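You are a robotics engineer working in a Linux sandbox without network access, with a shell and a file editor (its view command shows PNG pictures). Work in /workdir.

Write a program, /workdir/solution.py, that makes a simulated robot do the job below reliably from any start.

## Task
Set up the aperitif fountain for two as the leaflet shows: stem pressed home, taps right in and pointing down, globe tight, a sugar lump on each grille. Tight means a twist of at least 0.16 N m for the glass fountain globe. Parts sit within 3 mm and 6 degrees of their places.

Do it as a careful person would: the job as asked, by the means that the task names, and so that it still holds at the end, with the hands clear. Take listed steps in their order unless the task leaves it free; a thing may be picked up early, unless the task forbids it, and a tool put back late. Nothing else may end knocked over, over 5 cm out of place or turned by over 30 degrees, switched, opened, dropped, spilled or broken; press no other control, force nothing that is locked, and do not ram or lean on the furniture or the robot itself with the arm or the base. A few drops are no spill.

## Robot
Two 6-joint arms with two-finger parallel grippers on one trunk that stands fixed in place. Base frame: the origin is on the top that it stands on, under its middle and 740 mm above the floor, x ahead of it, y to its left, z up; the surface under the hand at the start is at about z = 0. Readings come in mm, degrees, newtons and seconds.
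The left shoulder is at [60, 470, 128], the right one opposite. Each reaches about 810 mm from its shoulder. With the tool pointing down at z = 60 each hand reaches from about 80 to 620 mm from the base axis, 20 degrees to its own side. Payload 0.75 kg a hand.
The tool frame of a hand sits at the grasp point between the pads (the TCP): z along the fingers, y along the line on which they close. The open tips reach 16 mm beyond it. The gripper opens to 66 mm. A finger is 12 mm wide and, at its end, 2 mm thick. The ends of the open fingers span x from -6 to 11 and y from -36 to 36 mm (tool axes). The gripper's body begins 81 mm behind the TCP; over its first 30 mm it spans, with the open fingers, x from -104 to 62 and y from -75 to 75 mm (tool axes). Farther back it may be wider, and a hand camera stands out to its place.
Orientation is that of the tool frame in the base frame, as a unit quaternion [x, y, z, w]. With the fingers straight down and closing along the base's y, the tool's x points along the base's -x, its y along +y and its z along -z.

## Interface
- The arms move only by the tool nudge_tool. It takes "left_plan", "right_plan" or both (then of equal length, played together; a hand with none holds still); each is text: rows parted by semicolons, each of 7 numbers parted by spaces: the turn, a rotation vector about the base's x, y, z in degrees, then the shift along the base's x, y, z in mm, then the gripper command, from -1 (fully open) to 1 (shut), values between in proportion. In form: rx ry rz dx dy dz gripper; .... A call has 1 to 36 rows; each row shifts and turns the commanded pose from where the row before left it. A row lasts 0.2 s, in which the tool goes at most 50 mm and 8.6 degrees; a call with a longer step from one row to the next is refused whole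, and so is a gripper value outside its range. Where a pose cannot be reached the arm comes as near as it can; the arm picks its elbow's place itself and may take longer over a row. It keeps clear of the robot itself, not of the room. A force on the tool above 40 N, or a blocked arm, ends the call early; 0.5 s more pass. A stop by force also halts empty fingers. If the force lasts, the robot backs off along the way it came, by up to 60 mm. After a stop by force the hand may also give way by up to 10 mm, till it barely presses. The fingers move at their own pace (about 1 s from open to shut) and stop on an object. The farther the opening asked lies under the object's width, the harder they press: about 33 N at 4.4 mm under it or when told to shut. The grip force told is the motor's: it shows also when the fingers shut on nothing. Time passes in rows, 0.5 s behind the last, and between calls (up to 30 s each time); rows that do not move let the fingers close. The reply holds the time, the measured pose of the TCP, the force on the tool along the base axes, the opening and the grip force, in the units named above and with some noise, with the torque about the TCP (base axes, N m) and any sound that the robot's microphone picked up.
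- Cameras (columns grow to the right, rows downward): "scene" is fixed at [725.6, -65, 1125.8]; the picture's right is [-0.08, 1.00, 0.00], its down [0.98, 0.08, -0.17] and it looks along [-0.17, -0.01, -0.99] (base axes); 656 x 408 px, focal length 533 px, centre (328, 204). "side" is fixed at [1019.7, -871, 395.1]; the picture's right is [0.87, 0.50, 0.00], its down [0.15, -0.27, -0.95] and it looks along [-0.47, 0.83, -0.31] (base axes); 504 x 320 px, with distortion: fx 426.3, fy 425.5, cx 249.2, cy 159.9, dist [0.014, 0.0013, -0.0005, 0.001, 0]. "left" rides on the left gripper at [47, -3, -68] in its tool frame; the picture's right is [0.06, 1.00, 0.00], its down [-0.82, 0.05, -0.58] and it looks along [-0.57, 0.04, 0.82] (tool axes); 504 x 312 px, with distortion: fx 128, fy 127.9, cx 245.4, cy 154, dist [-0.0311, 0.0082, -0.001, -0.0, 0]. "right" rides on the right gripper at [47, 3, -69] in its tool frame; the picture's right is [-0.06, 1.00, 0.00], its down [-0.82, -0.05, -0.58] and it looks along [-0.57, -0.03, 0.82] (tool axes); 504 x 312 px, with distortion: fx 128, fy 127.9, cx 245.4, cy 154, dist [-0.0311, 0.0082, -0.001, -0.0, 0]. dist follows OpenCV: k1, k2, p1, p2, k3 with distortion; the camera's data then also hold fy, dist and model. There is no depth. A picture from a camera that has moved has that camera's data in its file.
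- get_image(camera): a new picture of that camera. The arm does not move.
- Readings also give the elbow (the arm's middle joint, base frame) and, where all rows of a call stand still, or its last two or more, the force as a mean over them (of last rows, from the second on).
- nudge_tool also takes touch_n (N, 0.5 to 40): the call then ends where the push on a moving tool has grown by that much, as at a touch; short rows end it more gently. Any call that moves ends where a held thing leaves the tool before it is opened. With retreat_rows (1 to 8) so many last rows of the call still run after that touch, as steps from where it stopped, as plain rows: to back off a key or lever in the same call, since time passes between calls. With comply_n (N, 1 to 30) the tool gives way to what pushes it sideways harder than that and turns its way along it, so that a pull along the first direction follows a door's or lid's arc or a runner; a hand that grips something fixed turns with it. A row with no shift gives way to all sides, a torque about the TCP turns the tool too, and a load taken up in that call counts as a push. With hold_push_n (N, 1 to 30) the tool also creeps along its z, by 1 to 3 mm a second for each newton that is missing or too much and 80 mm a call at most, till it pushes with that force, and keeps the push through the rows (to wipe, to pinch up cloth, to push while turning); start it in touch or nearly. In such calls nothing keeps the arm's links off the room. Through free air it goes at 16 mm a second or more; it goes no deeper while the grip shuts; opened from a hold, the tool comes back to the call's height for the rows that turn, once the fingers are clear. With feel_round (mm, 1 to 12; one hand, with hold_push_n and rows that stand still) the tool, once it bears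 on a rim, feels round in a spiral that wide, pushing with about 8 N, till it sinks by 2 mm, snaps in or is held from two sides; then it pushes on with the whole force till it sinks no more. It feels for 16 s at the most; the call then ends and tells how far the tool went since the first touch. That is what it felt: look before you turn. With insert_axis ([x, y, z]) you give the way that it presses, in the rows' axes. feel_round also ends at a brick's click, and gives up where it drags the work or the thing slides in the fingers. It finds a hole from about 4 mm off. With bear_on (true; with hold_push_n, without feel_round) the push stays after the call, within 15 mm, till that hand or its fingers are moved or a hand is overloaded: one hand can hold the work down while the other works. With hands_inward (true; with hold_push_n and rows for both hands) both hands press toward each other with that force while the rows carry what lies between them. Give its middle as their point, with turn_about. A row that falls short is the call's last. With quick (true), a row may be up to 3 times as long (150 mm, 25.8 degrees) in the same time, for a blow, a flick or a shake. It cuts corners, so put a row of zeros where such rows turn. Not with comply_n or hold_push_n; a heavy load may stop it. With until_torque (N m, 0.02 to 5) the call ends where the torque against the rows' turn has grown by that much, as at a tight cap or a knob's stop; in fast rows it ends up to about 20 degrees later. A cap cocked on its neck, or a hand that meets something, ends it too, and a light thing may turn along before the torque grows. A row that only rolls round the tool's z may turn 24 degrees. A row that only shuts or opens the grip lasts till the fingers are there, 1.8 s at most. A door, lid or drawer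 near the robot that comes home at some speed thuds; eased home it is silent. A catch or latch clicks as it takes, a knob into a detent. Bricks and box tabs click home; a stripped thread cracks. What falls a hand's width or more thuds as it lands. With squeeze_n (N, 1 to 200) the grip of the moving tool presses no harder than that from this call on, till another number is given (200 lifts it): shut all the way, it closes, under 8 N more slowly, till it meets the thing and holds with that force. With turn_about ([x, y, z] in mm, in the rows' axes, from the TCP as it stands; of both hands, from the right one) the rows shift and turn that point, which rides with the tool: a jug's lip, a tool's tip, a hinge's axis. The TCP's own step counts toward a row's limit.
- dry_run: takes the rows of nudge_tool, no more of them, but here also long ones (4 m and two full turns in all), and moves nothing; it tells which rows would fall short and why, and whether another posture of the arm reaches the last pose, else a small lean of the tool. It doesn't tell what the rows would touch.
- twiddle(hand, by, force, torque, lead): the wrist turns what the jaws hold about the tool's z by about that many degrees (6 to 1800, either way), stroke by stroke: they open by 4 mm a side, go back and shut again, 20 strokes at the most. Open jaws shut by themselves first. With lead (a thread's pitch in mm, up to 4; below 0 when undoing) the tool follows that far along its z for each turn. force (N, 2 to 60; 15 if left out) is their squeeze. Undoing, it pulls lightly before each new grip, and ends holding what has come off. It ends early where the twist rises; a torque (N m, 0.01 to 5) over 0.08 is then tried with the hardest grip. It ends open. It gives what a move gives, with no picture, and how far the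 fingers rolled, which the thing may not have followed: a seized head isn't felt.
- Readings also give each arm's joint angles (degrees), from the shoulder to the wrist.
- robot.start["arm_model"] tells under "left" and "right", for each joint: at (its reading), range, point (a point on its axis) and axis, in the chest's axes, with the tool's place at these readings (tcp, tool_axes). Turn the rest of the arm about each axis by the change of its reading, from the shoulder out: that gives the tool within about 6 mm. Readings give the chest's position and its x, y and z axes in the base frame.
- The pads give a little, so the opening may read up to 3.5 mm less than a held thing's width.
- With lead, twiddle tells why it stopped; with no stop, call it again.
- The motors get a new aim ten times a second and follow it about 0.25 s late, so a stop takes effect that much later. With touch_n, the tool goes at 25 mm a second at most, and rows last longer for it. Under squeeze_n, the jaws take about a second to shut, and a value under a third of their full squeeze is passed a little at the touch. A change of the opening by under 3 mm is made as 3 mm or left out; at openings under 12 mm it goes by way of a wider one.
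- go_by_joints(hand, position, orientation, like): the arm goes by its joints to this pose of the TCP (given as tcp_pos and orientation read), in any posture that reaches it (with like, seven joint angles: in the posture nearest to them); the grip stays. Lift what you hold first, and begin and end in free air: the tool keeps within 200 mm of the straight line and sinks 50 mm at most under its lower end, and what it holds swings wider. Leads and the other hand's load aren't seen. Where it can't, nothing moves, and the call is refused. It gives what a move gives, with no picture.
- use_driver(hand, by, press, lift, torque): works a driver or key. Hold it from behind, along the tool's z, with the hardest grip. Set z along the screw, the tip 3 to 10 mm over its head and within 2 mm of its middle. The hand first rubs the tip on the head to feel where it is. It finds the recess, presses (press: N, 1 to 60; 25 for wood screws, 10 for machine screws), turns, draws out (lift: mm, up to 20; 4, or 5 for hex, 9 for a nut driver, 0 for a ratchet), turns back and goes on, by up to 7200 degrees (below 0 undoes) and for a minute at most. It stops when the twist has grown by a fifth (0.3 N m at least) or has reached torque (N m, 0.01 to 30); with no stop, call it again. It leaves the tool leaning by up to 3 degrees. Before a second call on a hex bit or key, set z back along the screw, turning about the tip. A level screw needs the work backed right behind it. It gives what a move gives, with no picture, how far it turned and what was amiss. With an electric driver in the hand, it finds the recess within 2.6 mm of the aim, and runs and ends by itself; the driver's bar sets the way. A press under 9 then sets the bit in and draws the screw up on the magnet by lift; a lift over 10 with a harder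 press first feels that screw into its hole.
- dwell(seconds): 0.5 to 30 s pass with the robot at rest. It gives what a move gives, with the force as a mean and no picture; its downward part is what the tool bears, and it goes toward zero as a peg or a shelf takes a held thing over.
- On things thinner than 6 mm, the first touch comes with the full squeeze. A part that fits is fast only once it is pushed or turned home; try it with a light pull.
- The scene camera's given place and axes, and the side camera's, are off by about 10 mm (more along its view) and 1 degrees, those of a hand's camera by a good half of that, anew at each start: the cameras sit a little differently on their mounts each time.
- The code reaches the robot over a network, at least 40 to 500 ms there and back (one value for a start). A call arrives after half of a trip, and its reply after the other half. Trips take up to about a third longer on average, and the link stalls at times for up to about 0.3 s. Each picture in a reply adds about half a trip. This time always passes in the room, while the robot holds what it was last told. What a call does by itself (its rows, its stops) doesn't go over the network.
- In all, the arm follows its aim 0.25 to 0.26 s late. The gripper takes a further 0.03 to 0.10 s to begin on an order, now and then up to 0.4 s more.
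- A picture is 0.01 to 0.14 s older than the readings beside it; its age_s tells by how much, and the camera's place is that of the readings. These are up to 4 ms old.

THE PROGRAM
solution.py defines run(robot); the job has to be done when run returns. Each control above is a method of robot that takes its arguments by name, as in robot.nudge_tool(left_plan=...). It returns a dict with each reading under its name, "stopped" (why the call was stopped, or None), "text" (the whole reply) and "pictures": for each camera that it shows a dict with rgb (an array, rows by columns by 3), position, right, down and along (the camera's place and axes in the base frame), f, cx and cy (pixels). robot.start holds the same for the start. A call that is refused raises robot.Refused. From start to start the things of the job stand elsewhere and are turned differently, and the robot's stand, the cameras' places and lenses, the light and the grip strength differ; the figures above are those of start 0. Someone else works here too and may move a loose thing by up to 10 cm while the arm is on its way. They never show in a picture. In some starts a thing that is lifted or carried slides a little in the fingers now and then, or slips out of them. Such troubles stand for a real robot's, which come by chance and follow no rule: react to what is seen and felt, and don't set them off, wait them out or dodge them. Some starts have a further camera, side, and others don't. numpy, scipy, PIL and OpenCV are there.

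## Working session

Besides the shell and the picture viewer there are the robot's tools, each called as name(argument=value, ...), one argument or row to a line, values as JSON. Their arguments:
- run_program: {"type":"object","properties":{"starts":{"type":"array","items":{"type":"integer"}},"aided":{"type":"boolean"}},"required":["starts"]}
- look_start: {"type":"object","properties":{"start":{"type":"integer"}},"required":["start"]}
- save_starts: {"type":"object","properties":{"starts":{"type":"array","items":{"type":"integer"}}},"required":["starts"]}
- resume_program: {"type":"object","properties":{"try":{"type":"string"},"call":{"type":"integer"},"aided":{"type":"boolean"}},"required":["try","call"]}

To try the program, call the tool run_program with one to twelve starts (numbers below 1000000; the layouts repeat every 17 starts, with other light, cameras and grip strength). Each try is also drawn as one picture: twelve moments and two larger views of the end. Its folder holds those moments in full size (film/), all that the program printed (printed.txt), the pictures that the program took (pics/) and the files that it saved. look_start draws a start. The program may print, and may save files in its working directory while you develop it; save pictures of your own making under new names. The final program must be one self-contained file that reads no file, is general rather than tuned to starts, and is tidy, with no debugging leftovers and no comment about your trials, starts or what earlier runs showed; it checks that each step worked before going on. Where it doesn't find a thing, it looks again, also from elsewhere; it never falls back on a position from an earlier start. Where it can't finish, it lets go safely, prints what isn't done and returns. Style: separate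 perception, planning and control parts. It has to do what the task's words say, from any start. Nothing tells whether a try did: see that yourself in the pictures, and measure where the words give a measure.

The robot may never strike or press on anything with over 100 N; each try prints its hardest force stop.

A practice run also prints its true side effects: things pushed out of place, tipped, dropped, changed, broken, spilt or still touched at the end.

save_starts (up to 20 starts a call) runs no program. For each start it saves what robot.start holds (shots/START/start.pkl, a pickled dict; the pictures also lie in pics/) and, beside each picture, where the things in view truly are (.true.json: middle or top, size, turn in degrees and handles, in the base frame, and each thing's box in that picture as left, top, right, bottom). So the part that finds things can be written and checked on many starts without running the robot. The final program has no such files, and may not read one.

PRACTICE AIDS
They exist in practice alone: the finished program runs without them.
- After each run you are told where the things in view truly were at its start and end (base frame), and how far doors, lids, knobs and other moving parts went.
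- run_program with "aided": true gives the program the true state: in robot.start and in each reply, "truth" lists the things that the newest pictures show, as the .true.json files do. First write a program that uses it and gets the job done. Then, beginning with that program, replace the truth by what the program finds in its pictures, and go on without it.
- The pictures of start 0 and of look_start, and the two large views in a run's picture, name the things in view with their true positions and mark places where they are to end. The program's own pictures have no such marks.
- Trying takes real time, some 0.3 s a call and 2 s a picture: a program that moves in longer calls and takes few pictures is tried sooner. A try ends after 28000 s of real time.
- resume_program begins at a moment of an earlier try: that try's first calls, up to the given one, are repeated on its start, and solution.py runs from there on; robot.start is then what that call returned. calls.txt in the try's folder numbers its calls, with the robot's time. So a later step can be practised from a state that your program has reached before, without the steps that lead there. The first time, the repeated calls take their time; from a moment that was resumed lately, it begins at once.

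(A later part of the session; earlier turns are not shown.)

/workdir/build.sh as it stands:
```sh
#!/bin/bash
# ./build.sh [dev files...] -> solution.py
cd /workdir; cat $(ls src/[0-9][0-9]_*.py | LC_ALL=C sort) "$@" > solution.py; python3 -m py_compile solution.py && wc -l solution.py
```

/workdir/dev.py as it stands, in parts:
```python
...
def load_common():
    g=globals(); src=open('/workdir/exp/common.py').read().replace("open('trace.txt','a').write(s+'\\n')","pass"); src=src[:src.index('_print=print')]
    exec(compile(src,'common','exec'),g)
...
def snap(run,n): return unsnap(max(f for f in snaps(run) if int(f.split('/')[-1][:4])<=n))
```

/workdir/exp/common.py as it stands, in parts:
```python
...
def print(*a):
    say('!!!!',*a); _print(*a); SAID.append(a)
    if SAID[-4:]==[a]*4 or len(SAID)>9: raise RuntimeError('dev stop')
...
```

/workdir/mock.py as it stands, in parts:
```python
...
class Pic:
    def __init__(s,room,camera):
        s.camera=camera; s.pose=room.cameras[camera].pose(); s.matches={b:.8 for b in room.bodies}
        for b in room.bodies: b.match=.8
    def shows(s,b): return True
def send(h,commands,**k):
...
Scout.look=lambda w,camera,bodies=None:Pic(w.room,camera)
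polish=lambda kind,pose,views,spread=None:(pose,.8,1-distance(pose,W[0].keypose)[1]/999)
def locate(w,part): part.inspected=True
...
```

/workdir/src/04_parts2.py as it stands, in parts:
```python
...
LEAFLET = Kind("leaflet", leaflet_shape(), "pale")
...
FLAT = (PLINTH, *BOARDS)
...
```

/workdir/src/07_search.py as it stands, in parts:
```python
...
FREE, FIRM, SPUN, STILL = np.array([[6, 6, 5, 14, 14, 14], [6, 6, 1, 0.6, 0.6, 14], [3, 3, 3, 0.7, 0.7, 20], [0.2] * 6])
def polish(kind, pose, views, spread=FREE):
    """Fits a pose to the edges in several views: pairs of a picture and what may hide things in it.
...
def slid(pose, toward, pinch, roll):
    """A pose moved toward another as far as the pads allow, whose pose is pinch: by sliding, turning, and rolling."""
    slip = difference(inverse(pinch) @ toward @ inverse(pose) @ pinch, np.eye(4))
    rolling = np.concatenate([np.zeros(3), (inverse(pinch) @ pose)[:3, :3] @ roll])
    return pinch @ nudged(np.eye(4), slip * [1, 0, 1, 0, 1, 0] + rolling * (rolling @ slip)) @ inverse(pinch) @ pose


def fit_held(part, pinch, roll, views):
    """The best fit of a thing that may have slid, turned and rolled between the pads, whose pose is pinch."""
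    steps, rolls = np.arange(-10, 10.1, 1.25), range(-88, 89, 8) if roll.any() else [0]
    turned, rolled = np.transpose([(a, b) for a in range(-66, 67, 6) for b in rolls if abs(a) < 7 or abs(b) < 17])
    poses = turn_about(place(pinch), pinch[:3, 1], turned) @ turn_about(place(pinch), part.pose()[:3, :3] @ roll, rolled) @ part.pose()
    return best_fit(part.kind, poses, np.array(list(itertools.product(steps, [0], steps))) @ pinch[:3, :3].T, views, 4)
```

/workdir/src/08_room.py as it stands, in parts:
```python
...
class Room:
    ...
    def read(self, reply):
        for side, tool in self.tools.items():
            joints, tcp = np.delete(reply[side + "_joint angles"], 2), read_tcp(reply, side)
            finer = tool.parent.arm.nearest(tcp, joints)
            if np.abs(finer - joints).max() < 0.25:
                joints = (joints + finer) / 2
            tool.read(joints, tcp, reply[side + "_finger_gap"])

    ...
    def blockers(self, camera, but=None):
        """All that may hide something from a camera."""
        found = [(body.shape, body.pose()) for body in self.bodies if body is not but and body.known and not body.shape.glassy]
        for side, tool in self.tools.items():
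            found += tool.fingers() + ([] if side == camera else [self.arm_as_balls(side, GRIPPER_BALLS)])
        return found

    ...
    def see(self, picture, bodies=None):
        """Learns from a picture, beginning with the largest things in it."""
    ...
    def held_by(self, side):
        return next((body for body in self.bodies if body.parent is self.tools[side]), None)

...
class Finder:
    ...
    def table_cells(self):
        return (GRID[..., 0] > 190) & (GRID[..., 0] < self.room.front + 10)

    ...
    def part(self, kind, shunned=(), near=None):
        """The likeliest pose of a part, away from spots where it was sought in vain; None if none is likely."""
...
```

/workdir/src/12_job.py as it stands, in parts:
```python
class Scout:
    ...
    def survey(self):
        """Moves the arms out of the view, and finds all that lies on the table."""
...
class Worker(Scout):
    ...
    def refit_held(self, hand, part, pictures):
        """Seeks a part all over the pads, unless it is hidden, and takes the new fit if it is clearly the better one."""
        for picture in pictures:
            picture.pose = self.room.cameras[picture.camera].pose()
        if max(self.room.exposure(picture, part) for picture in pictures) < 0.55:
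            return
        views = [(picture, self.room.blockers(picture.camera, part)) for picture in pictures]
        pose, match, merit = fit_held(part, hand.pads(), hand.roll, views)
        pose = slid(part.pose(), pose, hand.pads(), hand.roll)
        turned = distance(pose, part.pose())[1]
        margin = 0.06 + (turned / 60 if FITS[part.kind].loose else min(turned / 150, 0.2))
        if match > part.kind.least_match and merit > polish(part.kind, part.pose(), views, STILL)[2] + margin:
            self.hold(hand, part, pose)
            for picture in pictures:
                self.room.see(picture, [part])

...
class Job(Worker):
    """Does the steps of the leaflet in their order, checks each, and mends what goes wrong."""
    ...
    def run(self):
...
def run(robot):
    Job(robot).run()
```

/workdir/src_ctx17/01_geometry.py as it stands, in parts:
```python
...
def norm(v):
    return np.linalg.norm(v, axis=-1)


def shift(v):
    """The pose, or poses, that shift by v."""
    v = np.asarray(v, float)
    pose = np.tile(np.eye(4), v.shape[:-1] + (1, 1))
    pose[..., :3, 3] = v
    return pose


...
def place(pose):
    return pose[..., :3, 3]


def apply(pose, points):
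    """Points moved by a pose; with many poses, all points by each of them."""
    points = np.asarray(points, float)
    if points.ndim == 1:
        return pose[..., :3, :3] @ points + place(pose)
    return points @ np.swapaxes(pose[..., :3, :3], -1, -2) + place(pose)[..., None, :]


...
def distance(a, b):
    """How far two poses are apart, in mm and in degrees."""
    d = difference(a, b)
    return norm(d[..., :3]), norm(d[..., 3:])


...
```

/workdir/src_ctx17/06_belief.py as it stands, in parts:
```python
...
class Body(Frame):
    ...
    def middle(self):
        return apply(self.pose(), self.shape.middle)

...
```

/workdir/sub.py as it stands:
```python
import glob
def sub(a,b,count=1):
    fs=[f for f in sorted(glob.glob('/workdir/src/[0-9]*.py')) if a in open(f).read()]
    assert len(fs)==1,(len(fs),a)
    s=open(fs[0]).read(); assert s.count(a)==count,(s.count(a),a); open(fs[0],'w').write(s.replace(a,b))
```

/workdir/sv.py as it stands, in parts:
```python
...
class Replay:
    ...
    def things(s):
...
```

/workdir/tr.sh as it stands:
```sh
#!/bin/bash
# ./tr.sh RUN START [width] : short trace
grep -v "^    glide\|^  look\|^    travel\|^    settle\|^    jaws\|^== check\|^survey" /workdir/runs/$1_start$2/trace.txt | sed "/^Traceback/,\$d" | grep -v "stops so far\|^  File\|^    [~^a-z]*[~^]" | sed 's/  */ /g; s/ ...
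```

```bash
cd /workdir && cat > /tmp/t.py <<'EOF'
exec(open('/workdir/dev.py').read()); load_common()
import re
def test(run,n):
    room,P,truth=snap(run,n); part=room.held_by(P.camera); tool=room.tools[P.camera]
    if part is None: return
    k=part.kind; cand=[p for p in k.pinches if abs(p.width-tool.gap-1)<2.5 and np.any(p.roll)]
    if not cand: return
    p=min(cand,key=lambda p:norm(apply(part.pose(),p.middle)-place(tool.pose())))
    pads=tool.pose()@shift(apply(part.local,p.middle)); roll=np.array(p.roll,float)
    room.see(P); views=[(P,room.blockers(P.camera,part))]; t=time.time()
    pose,match,merit=fit_held(part,pads,roll,views); pose=slid(part.pose(),pose,pads,roll); tu=distance(pose,part.pose())[1]
    base=polish(k,part.pose(),views,STILL)[2]; mg=.06+min(tu/150,.2)
    print(run[:3],run[9:],n,k.name,'m %.2f -> %.2f'%(P.matches[part],match),'turn %.0f'%tu,'gain %.2f need %.2f'%(merit-base,mg),'TAKEN'*bool(merit>base+mg),'%.1fs'%(time.time()-t),flush=True)
for d in sorted(glob.glob('runs/041_start*'))[int(sys.argv[1])::2]:
    for l in open(d+'/trace.txt'):
        m=re.match(r'lifted (\d+) (stem|tap|key)',l)
        if m: test(d[5:],int(m[1]))
EOF
(python3 /tmp/t.py 0 > /tmp/s1.txt 2>&1 & python3 /tmp/t.py 1 > /tmp/s2.txt 2>&1; wait; cat /tmp/s1.txt /tmp/s2.txt)
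```

```text
041 125 52 stem m 0.57 -> 0.56 turn 1 gain 0.01 need 0.07  2.9s
041 127 41 stem m 0.45 -> 0.44 turn 0 gain -0.00 need 0.06  2.3s
041 127 391 tap m 0.78 -> 0.78 turn 0 gain 0.01 need 0.06  1.3s
041 127 452 tap m 0.57 -> 0.56 turn 0 gain -0.00 need 0.06  1.3s
041 129 39 stem m 0.47 -> 0.47 turn 0 gain -0.01 need 0.06  2.0s
041 129 328 tap m 0.54 -> 0.51 turn 52 gain -0.01 need 0.26  1.4s
041 129 386 tap m 0.70 -> 0.69 turn 0 gain 0.01 need 0.06  1.7s
041 133 42 stem m 0.50 -> 0.51 turn 0 gain -0.01 need 0.06  2.9s
041 133 384 tap m 0.52 -> 0.50 turn 0 gain -0.01 need 0.06  1.6s
041 133 435 tap m 0.51 -> 0.49 turn 1 gain -0.03 need 0.06  1.6s
041 133 456 tap m 0.58 -> 0.61 turn 0 gain 0.01 need 0.06  1.4s
041 135 70 stem m 0.57 -> 0.57 turn 0 gain -0.00 need 0.06  3.0s
041 135 116 stem m 0.51 -> 0.50 turn 0 gain -0.02 need 0.06  3.0s
041 135 169 stem m 0.40 -> 0.54 turn 62 gain 0.19 need 0.26  2.7s
041 135 400 stem m 0.58 -> 0.59 turn 0 gain -0.00 need 0.06  2.8s
041 135 792 tap m 0.63 -> 0.65 turn 0 gain 0.01 need 0.06  1.4s
041 135 836 tap m 0.54 -> 0.61 turn 81 gain 0.11 need 0.26  1.3s
041 135 956 key m 0.53 -> 0.60 turn 1 gain 0.08 need 0.07 TAKEN 0.7s
041 126 50 stem m 0.48 -> 0.48 turn 0 gain 0.00 need 0.06  2.9s
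041 126 75 stem m 0.38 -> 0.40 turn 0 gain -0.00 need 0.06  2.2s
041 126 392 tap m 0.47 -> 0.36 turn 14 gain -0.17 need 0.15  1.5s
041 126 455 tap m 0.51 -> 0.50 turn 0 gain 0.01 need 0.06  1.8s
041 128 47 stem m 0.52 -> 0.53 turn 0 gain 0.01 need 0.06  1.9s
041 128 423 tap m 0.62 -> 0.62 turn 0 gain -0.00 need 0.06  1.0s
041 128 472 tap m 0.61 -> 0.62 turn 0 gain -0.01 need 0.06  1.2s
041 130 43 stem m 0.40 -> 0.40 turn 0 gain 0.00 need 0.06  2.0s
041 130 382 tap m 0.53 -> 0.54 turn 17 gain 0.09 need 0.17  1.4s
041 130 435 tap m 0.46 -> 0.55 turn 42 gain 0.13 need 0.26  1.4s
041 132 67 stem m 0.50 -> 0.50 turn 0 gain 0.00 need 0.06  1.6s
041 132 476 tap m 0.61 -> 0.61 turn 0 gain -0.01 need 0.06  1.2s
041 132 517 tap m 0.73 -> 0.73 turn 0 gain 0.00 need 0.06  1.6s
041 132 639 key m 0.40 -> 0.40 turn 96 gain 0.09 need 0.26  1.0s
041 134 19 stem m 0.52 -> 0.52 turn 0 gain 0.01 need 0.06  2.4s
041 134 45 stem m 0.45 -> 0.42 turn 1 gain -0.02 need 0.07  2.4s
041 134 85 stem m 0.52 -> 0.53 turn 0 gain -0.00 need 0.06  3.0s
041 134 374 tap m 0.71 -> 0.71 turn 0 gain 0.01 need 0.06  1.8s
041 134 421 tap m 0.63 -> 0.67 turn 81 gain 0.06 need 0.26  1.5s
041 136 44 stem m 0.50 -> 0.48 turn 1 gain -0.02 need 0.06  1.9s
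041 136 353 tap m 0.69 -> 0.69 turn 0 gain -0.01 need 0.06  1.2s
041 136 399 tap m 0.61 -> 0.66 turn 32 gain 0.06 need 0.26  1.3s
```

```bash
cd /workdir && ./tr.sh 041 128 170 | grep -n "" | sed -n '/choose key/,$p' | head -50; ./tr.sh 041 127 170 | grep -B12 -A8 "!!!!"
```

```text
134:choose key right cost 0.51 width 27 tilt 42.12 xup -0.67
135:lifted 595 key [-0.2 -3. 0.3 10.1 -1. 0.8] 0.55 [598, -463, 61] -41 0 est [ 600.61 -456.91 59.05] -36.78 10.68
136: REFIT 601 key [ 1.5 -0.1 -4.8 -0.3 -15.2 -0.4]
137:!!!! Trouble: the key has turned in the fingers.
138: pressed 613 left 5.23 push 1.50 
139:put down 616 [449, -374, 46] 35 2 est [ 449.93 -368.46 22.42] 39.83 0.35
140: fit 622 key True 0.48 [449, -373, 23] 36 0 est [ 450.37 -368.37 22.5 ] 38.24 1.51
141:choose key right cost 0.51 width 27 tilt 41.71 xup -0.66
142:lifted 632 key [ 0.2 0.1 0.4 -1.9 0.6 0.1] 0.54 [448, -373, 68] 36 0 est [ 447.93 -368.1 67.1 ] 38.17 0.98
143: measured 640 [500, -56, 204] -56 11 est [496.94 -50.73 202.52] -54.05 3.60
144: measured 643 [500, -54, 198] -56 15 est [493.25 -51.7 197.09] -53.80 2.19
145: pressed 649 left 1.71 push 3 
146: REFIT 653 key [ -4.3 -0. 3.4 -0.8 -17.6 -0.6]
147:!!!! Trouble: the key has turned in the fingers.
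148: pressed 666 left 6.14 push 1.50 
149:put down 669 [450, -372, 47] 17 3 est [ 450.68 -367.18 23.35] 19.89 0.61
150: fit 675 key True 0.62 [450, -372, 23] 16 0 est [ 451.33 -367.51 22.56] 15.22 0.91
151:choose key right cost 0.54 width 27 tilt 31.54 xup -0.52
152:lifted 688 key [-0. 1.2 -0.6 -1.7 0.8 -0.4] 0.43 [451, -372, 67] 16 0 est [ 452.09 -367.78 67.44] 17.16 1.01
153: measured 694 [501, -56, 201] -55 1 est [498.66 -50.39 201.49] -53.25 1.85
154: measured 699 [501, -54, 197] -57 0 est [498.88 -48.53 197.63] -54.19 2.34
155: pressed 704 left -2.29 push 0 
156: pressed 717 left 2.31 push 8 
157:home 717 [ 0.25 1.09 -0.22 0.26 0.04 -0.21] False
158: measured 720 [501, -53, 175] -57 1 est [499.29 -47.58 175.15] -54.90 1.89
159:inside 720 [-0.2 -0.43 0.29 -2.02 0.21 -1.27]
centred 230 [-0.44 -0.5 0.44 -0.14 0.34 -0.25]
inside 230 [-0.44 -0.5 0.44 -0.14 0.34 -0.25]
CONFIRM 235 grille True [-0.7 0.7 0.3 1.5 1.6 -0.1] [381, 32, 103] 122 0 plinth [441, 68, 19] 31.00
 fit 240 lump True 0.83 [562, -372, 9] -12 90 est [ 560.47 -368.4 10.35] 168.48 88.61
 fit 245 lump True 0.66 [596, 563, 13] 142 29 est [590.76 571.88 12.97] 139.37 30.38
choose lump right cost 2.37 width 27 tilt 40.11 xup 0.64
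lifted 254 lump [-0.1 0.2 0.7 -0.3 0.1 -0.2] 0.65 [563, -373, 53] -12 90 est [ 561.68 -368.98 52.91] 167.65 90.74
 measured 261 [381, 32, 127] -149 4 est [377.97 36.66 128.25] 31.29 1.41
 measured 264 [381, 32, 117] -149 3 est [377.9 36.84 118.36] 31.97 2.39
 pressed 269 left 0.24 push 1.50 
 measured 272 [381, 32, 111] -149 1 est [377.36 36.84 112.68] 31.25 2.48
 REFIT 278 lump [-0.7 -0.3 4.1 -0.8 14.1 0.5]
!!!! Trouble: the sugar lump has turned in the fingers.
 pressed 290 left 7.47 push 1.50 
put down 293 [452, -283, 45] 61 18 est [ 450.46 -278.94 15.16] 60.17 0.15
 fit 299 lump True 0.72 [449, -281, 14] 60 0 est [ 449.62 -276.59 15.28] 60.28 0.86
 fit 299 key True 0.56 [517, -274, 23] 72 0 est [ 516.3 -271.23 25.28] 72.15 4.95
choose lump right cost 1.55 width 18 tilt 20.07 xup 0.34
lifted 307 lump [-0.5 0.3 -0.1 0.4 -2.6 -0.4] 0.73 [449, -282, 59] 61 0 est [ 447.53 -278.74 60.65] -118.63 2.51
 measured 313 [382, 31, 122] -150 1 est [378.47 34.94 122.22] 31.28 1.13
 measured 316 [382, 32, 120] -149 1 est [378.15 35.62 119.84] 31.74 0.88
```

```bash
cd /workdir && cat > /tmp/e1.py <<'EOF'
from sub import sub
sub('''min(turned / 150, 0.2))''','''min(turned / 150, 8 / part.shape.radius))''')
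EOF
python3 /tmp/e1.py; cat > gp.py <<'EOF'
__name__='x'; exec(open('/workdir/sv.py').read())
_lp=likely_poses; MODE=[0]
def likely_poses(kind,picture,evidence,allowed,poses=None,line=-Z):
    if MODE[0] and kind not in FLAT and kind is not LEAFLET and picture.camera=='scene': line=[520,0,0]-place(picture.pose)
    return _lp(kind,picture,evidence,allowed,poses,line)
for s in eval(sys.argv[1]):
  out=[]
  for MODE[0] in (0,1):
    R=Replay(s); w=Job(R); t=time.time(); w.survey(); th=R.things()
    miss=[]
    for p in w.parts:
        c=[norm((np.array(t['centre'])-p.middle())[:2]) for t in th if 'size' in t and not t['name'].startswith('board') and t['name'].split()[-1]==p.kind.name.split()[-1]]
        if not p.known or min(c,default=0)>30: miss.append(p.kind.name[-4:]+('?' if not p.known else ''))
    out.append(miss)
  print(s,out,'%.0fs'%(time.time()-t),flush=True)
EOF
(python3 gp.py "[131,116,117,121]" > /tmp/s1.txt 2>&1 & python3 gp.py "[133,107,102,124]" > /tmp/s2.txt 2>&1; wait; cat /tmp/s1.txt /tmp/s2.txt)
```

```text
131 [['lobe', 'lass', 'lass', 'key'], ['lobe', 'lass', 'key']] 28s
116 [[], []] 22s
117 [[], []] 24s
121 [[], []] 25s
133 [[], []] 24s
107 [[], []] 23s
102 [[], []] 25s
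124 [[], []] 23s
```

```bash
cd /workdir && cat > /tmp/e1.py <<'EOF'
from sub import sub
sub('''        allowed, line = self.table_cells(), -Z
''','''        allowed, line = self.table_cells(), self.picture.pose[:3, 2] if self.picture.camera == "scene" else -Z
''')
sub('''            except Trouble as trouble:
                print(f"Trouble: {trouble}.")''','''            except (Trouble, ValueError) as trouble:
                print(f"Trouble: {trouble}.")''')
EOF
python3 /tmp/e1.py; python3 endchk.py 041; cat endchk.py; sed -n '/^_print=print/,/^def run/p' exp/common.py | cut -c1-250
```

```text
041.125 st 0.0/0/0 gl 1.1/0/0
041.126 st 0.0/0/0 gl 0.6/0/0 gl 0.8/0/0 gr 0.7/0/0 gr 0.6/0/0 lu 0.9/1/0 lu 0.6/0/0 ta 1.4/-1/2 ta 0.1/1/2 ke 1.4/-1/2
041.127 st 0.0/-1/0 gl 0.6/0/0 gl 1.7/0/0 gr 0.6/0/0 gr 1.1/0/0 lu 0.6/-1/0 lu 2.0/-2/0 ta 1.1/-1/2 ta 1.2/-1/2 ke 1.7/-1/2
041.128 st 0.0/0/0 gl 1.3/0/0 gl 1.1/0/0 gr 2.0/0/0 gr 1.1/0/0 lu 1.2/-1/0 lu 0.9/0/0 ta 0.7/0/2 ta 1.3/1/2 ke 0.9/-3/2
041.129 st 0.0/0/0 gl 1.1/0/0 gl 1.5/0/0 gr 0.5/0/0 gr 1.5/0/0 lu 1.1/-1/0 lu 1.5/0/0 ta 0.3/1/2 ta 0.7/1/2 ke 2.5/2/2
041.130 st 0.0/0/0 gl 0.7/0/0 gl 0.6/0/0 gr 0.7/0/0 gr 1.5/0/0 lu 0.7/-1/0 lu 2.5/-1/0 ta 1.2/1/2 ta 0.3/0/2 ke 1.7/-5/2!
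041.131 
041.132 st 0.0/1/0 gl 0.6/0/0 gl 0.4/0/0 gr 0.4/0/0 gr 1.1/0/0 lu 1.1/1/0 lu 0.6/0/0 ta 1.0/0/2 ta 0.2/1/2 ke 1.1/-1/2
041.133 st 0.0/-1/0 gl 0.9/0/0 gl 0.1/0/0 gr 1.3/0/0 gr 0.1/0/0 lu 0.1/-1/0 lu 1.4/0/0 ta 0.3/-1/2 ta 0.9/0/2 ke 1.1/0/2
041.134 st 0.0/0/0 gl 0.2/0/0 gl 1.2/0/0 gr 1.1/0/0 gr 1.2/0/0 lu 1.2/-1/0 lu 0.8/1/0 ta 1.5/1/2 ta 0.1/1/2 ke 1.6/4/2
041.135 st 0.0/0/0 gl 1.3/0/0 gl 1.0/0/0 gr 1.3/0/0 gr 0.4/0/0 lu 1.3/-1/0 lu 1.6/0/0 ta 0.5/0/2 ta 0.5/0/2 ke 0.6/0/2
041.136 st 0.0/1/0 gl 1.2/0/0 gl 0.8/0/0 gr 0.9/0/0 gr 0.8/0/0 lu 0.9/1/0 lu 1.2/1/0 ta 1.2/1/2 ta 0.3/0/2 ke 0.2/1/2
import pickle,glob,sys,numpy as np
def wrap(a,p=180): return (a+p/2)%p-p/2
for run in sorted(sum([glob.glob('runs/%s_start*'%r) for r in sys.argv[1:]],[])):
    try: L=pickle.load(open(run+'/log.pkl','rb'))
    except Exception: continue
    last={}
    for n,name,k,r in L:
        if name=='get_image' and 'truth' in r:
            th=r['truth'] if isinstance(r['truth'],list) else r['truth']['things']
            names={t['name'] for t in th}
            p=[t for t in th if t['name'].endswith('plinth') and 'size' in t]
            if not p: continue
            p=p[0]; a=np.radians(p['yaw']); R=np.array([[np.cos(a),np.sin(a)],[-np.sin(a),np.cos(a)]])
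            for t in th:
                if 'size' in t and not t['name'].startswith('board') and not t['name'].endswith('plinth'):
                    xy=R@(np.array(t['centre'][:2])-p['centre'][:2])
                    last[t['name'].split()[-1],int(xy[0]>0) if t['name'].split()[-1] not in('stem','globe') else 0,abs(abs(xy[0])-55)<30 and abs(xy[1])<10 or np.hypot(*xy)<10]=(xy,t['centre'][2],wrap(t['yaw']-p['yaw']),t['tilt'],n)
    out=[]
    for kind,x0,z0 in (('stem',0,104),('glass',70,61),('grille',70,103),('lump',70,110),('tap',42,159),('key',70,176),('globe',0,228)):
        for (k,s,ok),(xy,z,yaw,tilt,n) in sorted(last.items()):
            if k==kind and ok:
                d=np.array([abs(xy[0])-x0,xy[1],z-z0]); e=np.linalg.norm(d); y=yaw if kind in('stem','lump','tap','key') else 0
                out.append('%s %.1f/%d/%d%s'%(kind[:2] if kind!='globe' else 'GB',e,y,tilt,'!' if e>2.7 or abs(y)>4 or tilt>4 else ''))
    print(run[5:].replace('_start','.'),' '.join(out))
_print=print
SAID=[]
def print(*a):
    say('!!!!',*a); _print(*a); SAID.append(a)
    if SAID[-4:]==[a]*4 or len(SAID)>9: raise RuntimeError('dev stop')
def run(robot):
```

```bash
cd /workdir && sed -i 's/(pose,.8,1-distance/(pose,np.float64(.8),1-distance/; s/{b:.8 for b in room.bodies}/{b:np.float64(.8) for b in room.bodies}/; s/b.match=.8/b.match=np.float64(.8)/; s/def shows(s,b): return True/def shows(s,b): return np.True_/' mock.py && export OMP_NUM_THREADS=1 && (timeout 500 python3 mock.py "[11]" > /tmp/m1.txt 2>&1 & timeout 500 python3 mock.py "[8]" > /tmp/m2.txt 2>&1; wait; cat /tmp/m1.txt /tmp/m2.txt); python3 sv.py "[131,130]"; ./build.sh exp/common.py; python3 -m pyflakes solution.py 2>/dev/null | head
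```

```text
The fountain is set up.
11 pli:r0.2 ste:l0.5 gla:r0.0 gla:l0.4D gla:l0.4 gri:r0.6 gri:l0.6 lum:r1.6 lum:l3.0 tap:r0.2 tap:l1.8 key:l0.5 gauge l3/36/91 l5/45/91 key:r1.2 gauge r3/30/91 r5/45/91 gauge l3/36/91 l5/45/91 gauge r3/30/91 r5/45/91 glo:r0.0 gauge l3/36/91 l5/45/91 gauge r3/30/91 r5/45/91 443 72s
The fountain is set up.
8 pli:l0.3 ste:l0.9 gla:l0.0 gla:r0.0 gri:l0.4 gri:r0.6 lum:l2.1 lum:r2.2 tap:r0.2 tap:l1.1 key:l0.5 gauge l6/30/91 l1/46/91 key:r1.3 gauge l5/30/91 l1/46/91 gauge l6/30/91 l1/46/91 gauge l7/36/91 l1/46/91 glo:r0.0 gauge l5/30/91 l9/45/91 gauge l7/36/91 l12/36/91 471 64s
131 tilt 53 0s  1   +0 | 1g  4   +1 | P  3   -0 s:0.77,0.76,0.69 l:0.56,0.62,0.60 r:0.69,0.40,0.53 5s
130 tilt 11 1g  5   -0 | 0s  4   -1 | P  5   -0 s:0.70,0.75,0.83 l:0.35,0.54,0.56 r:0.44,0.69,0.64 5s
3033 solution.py
```

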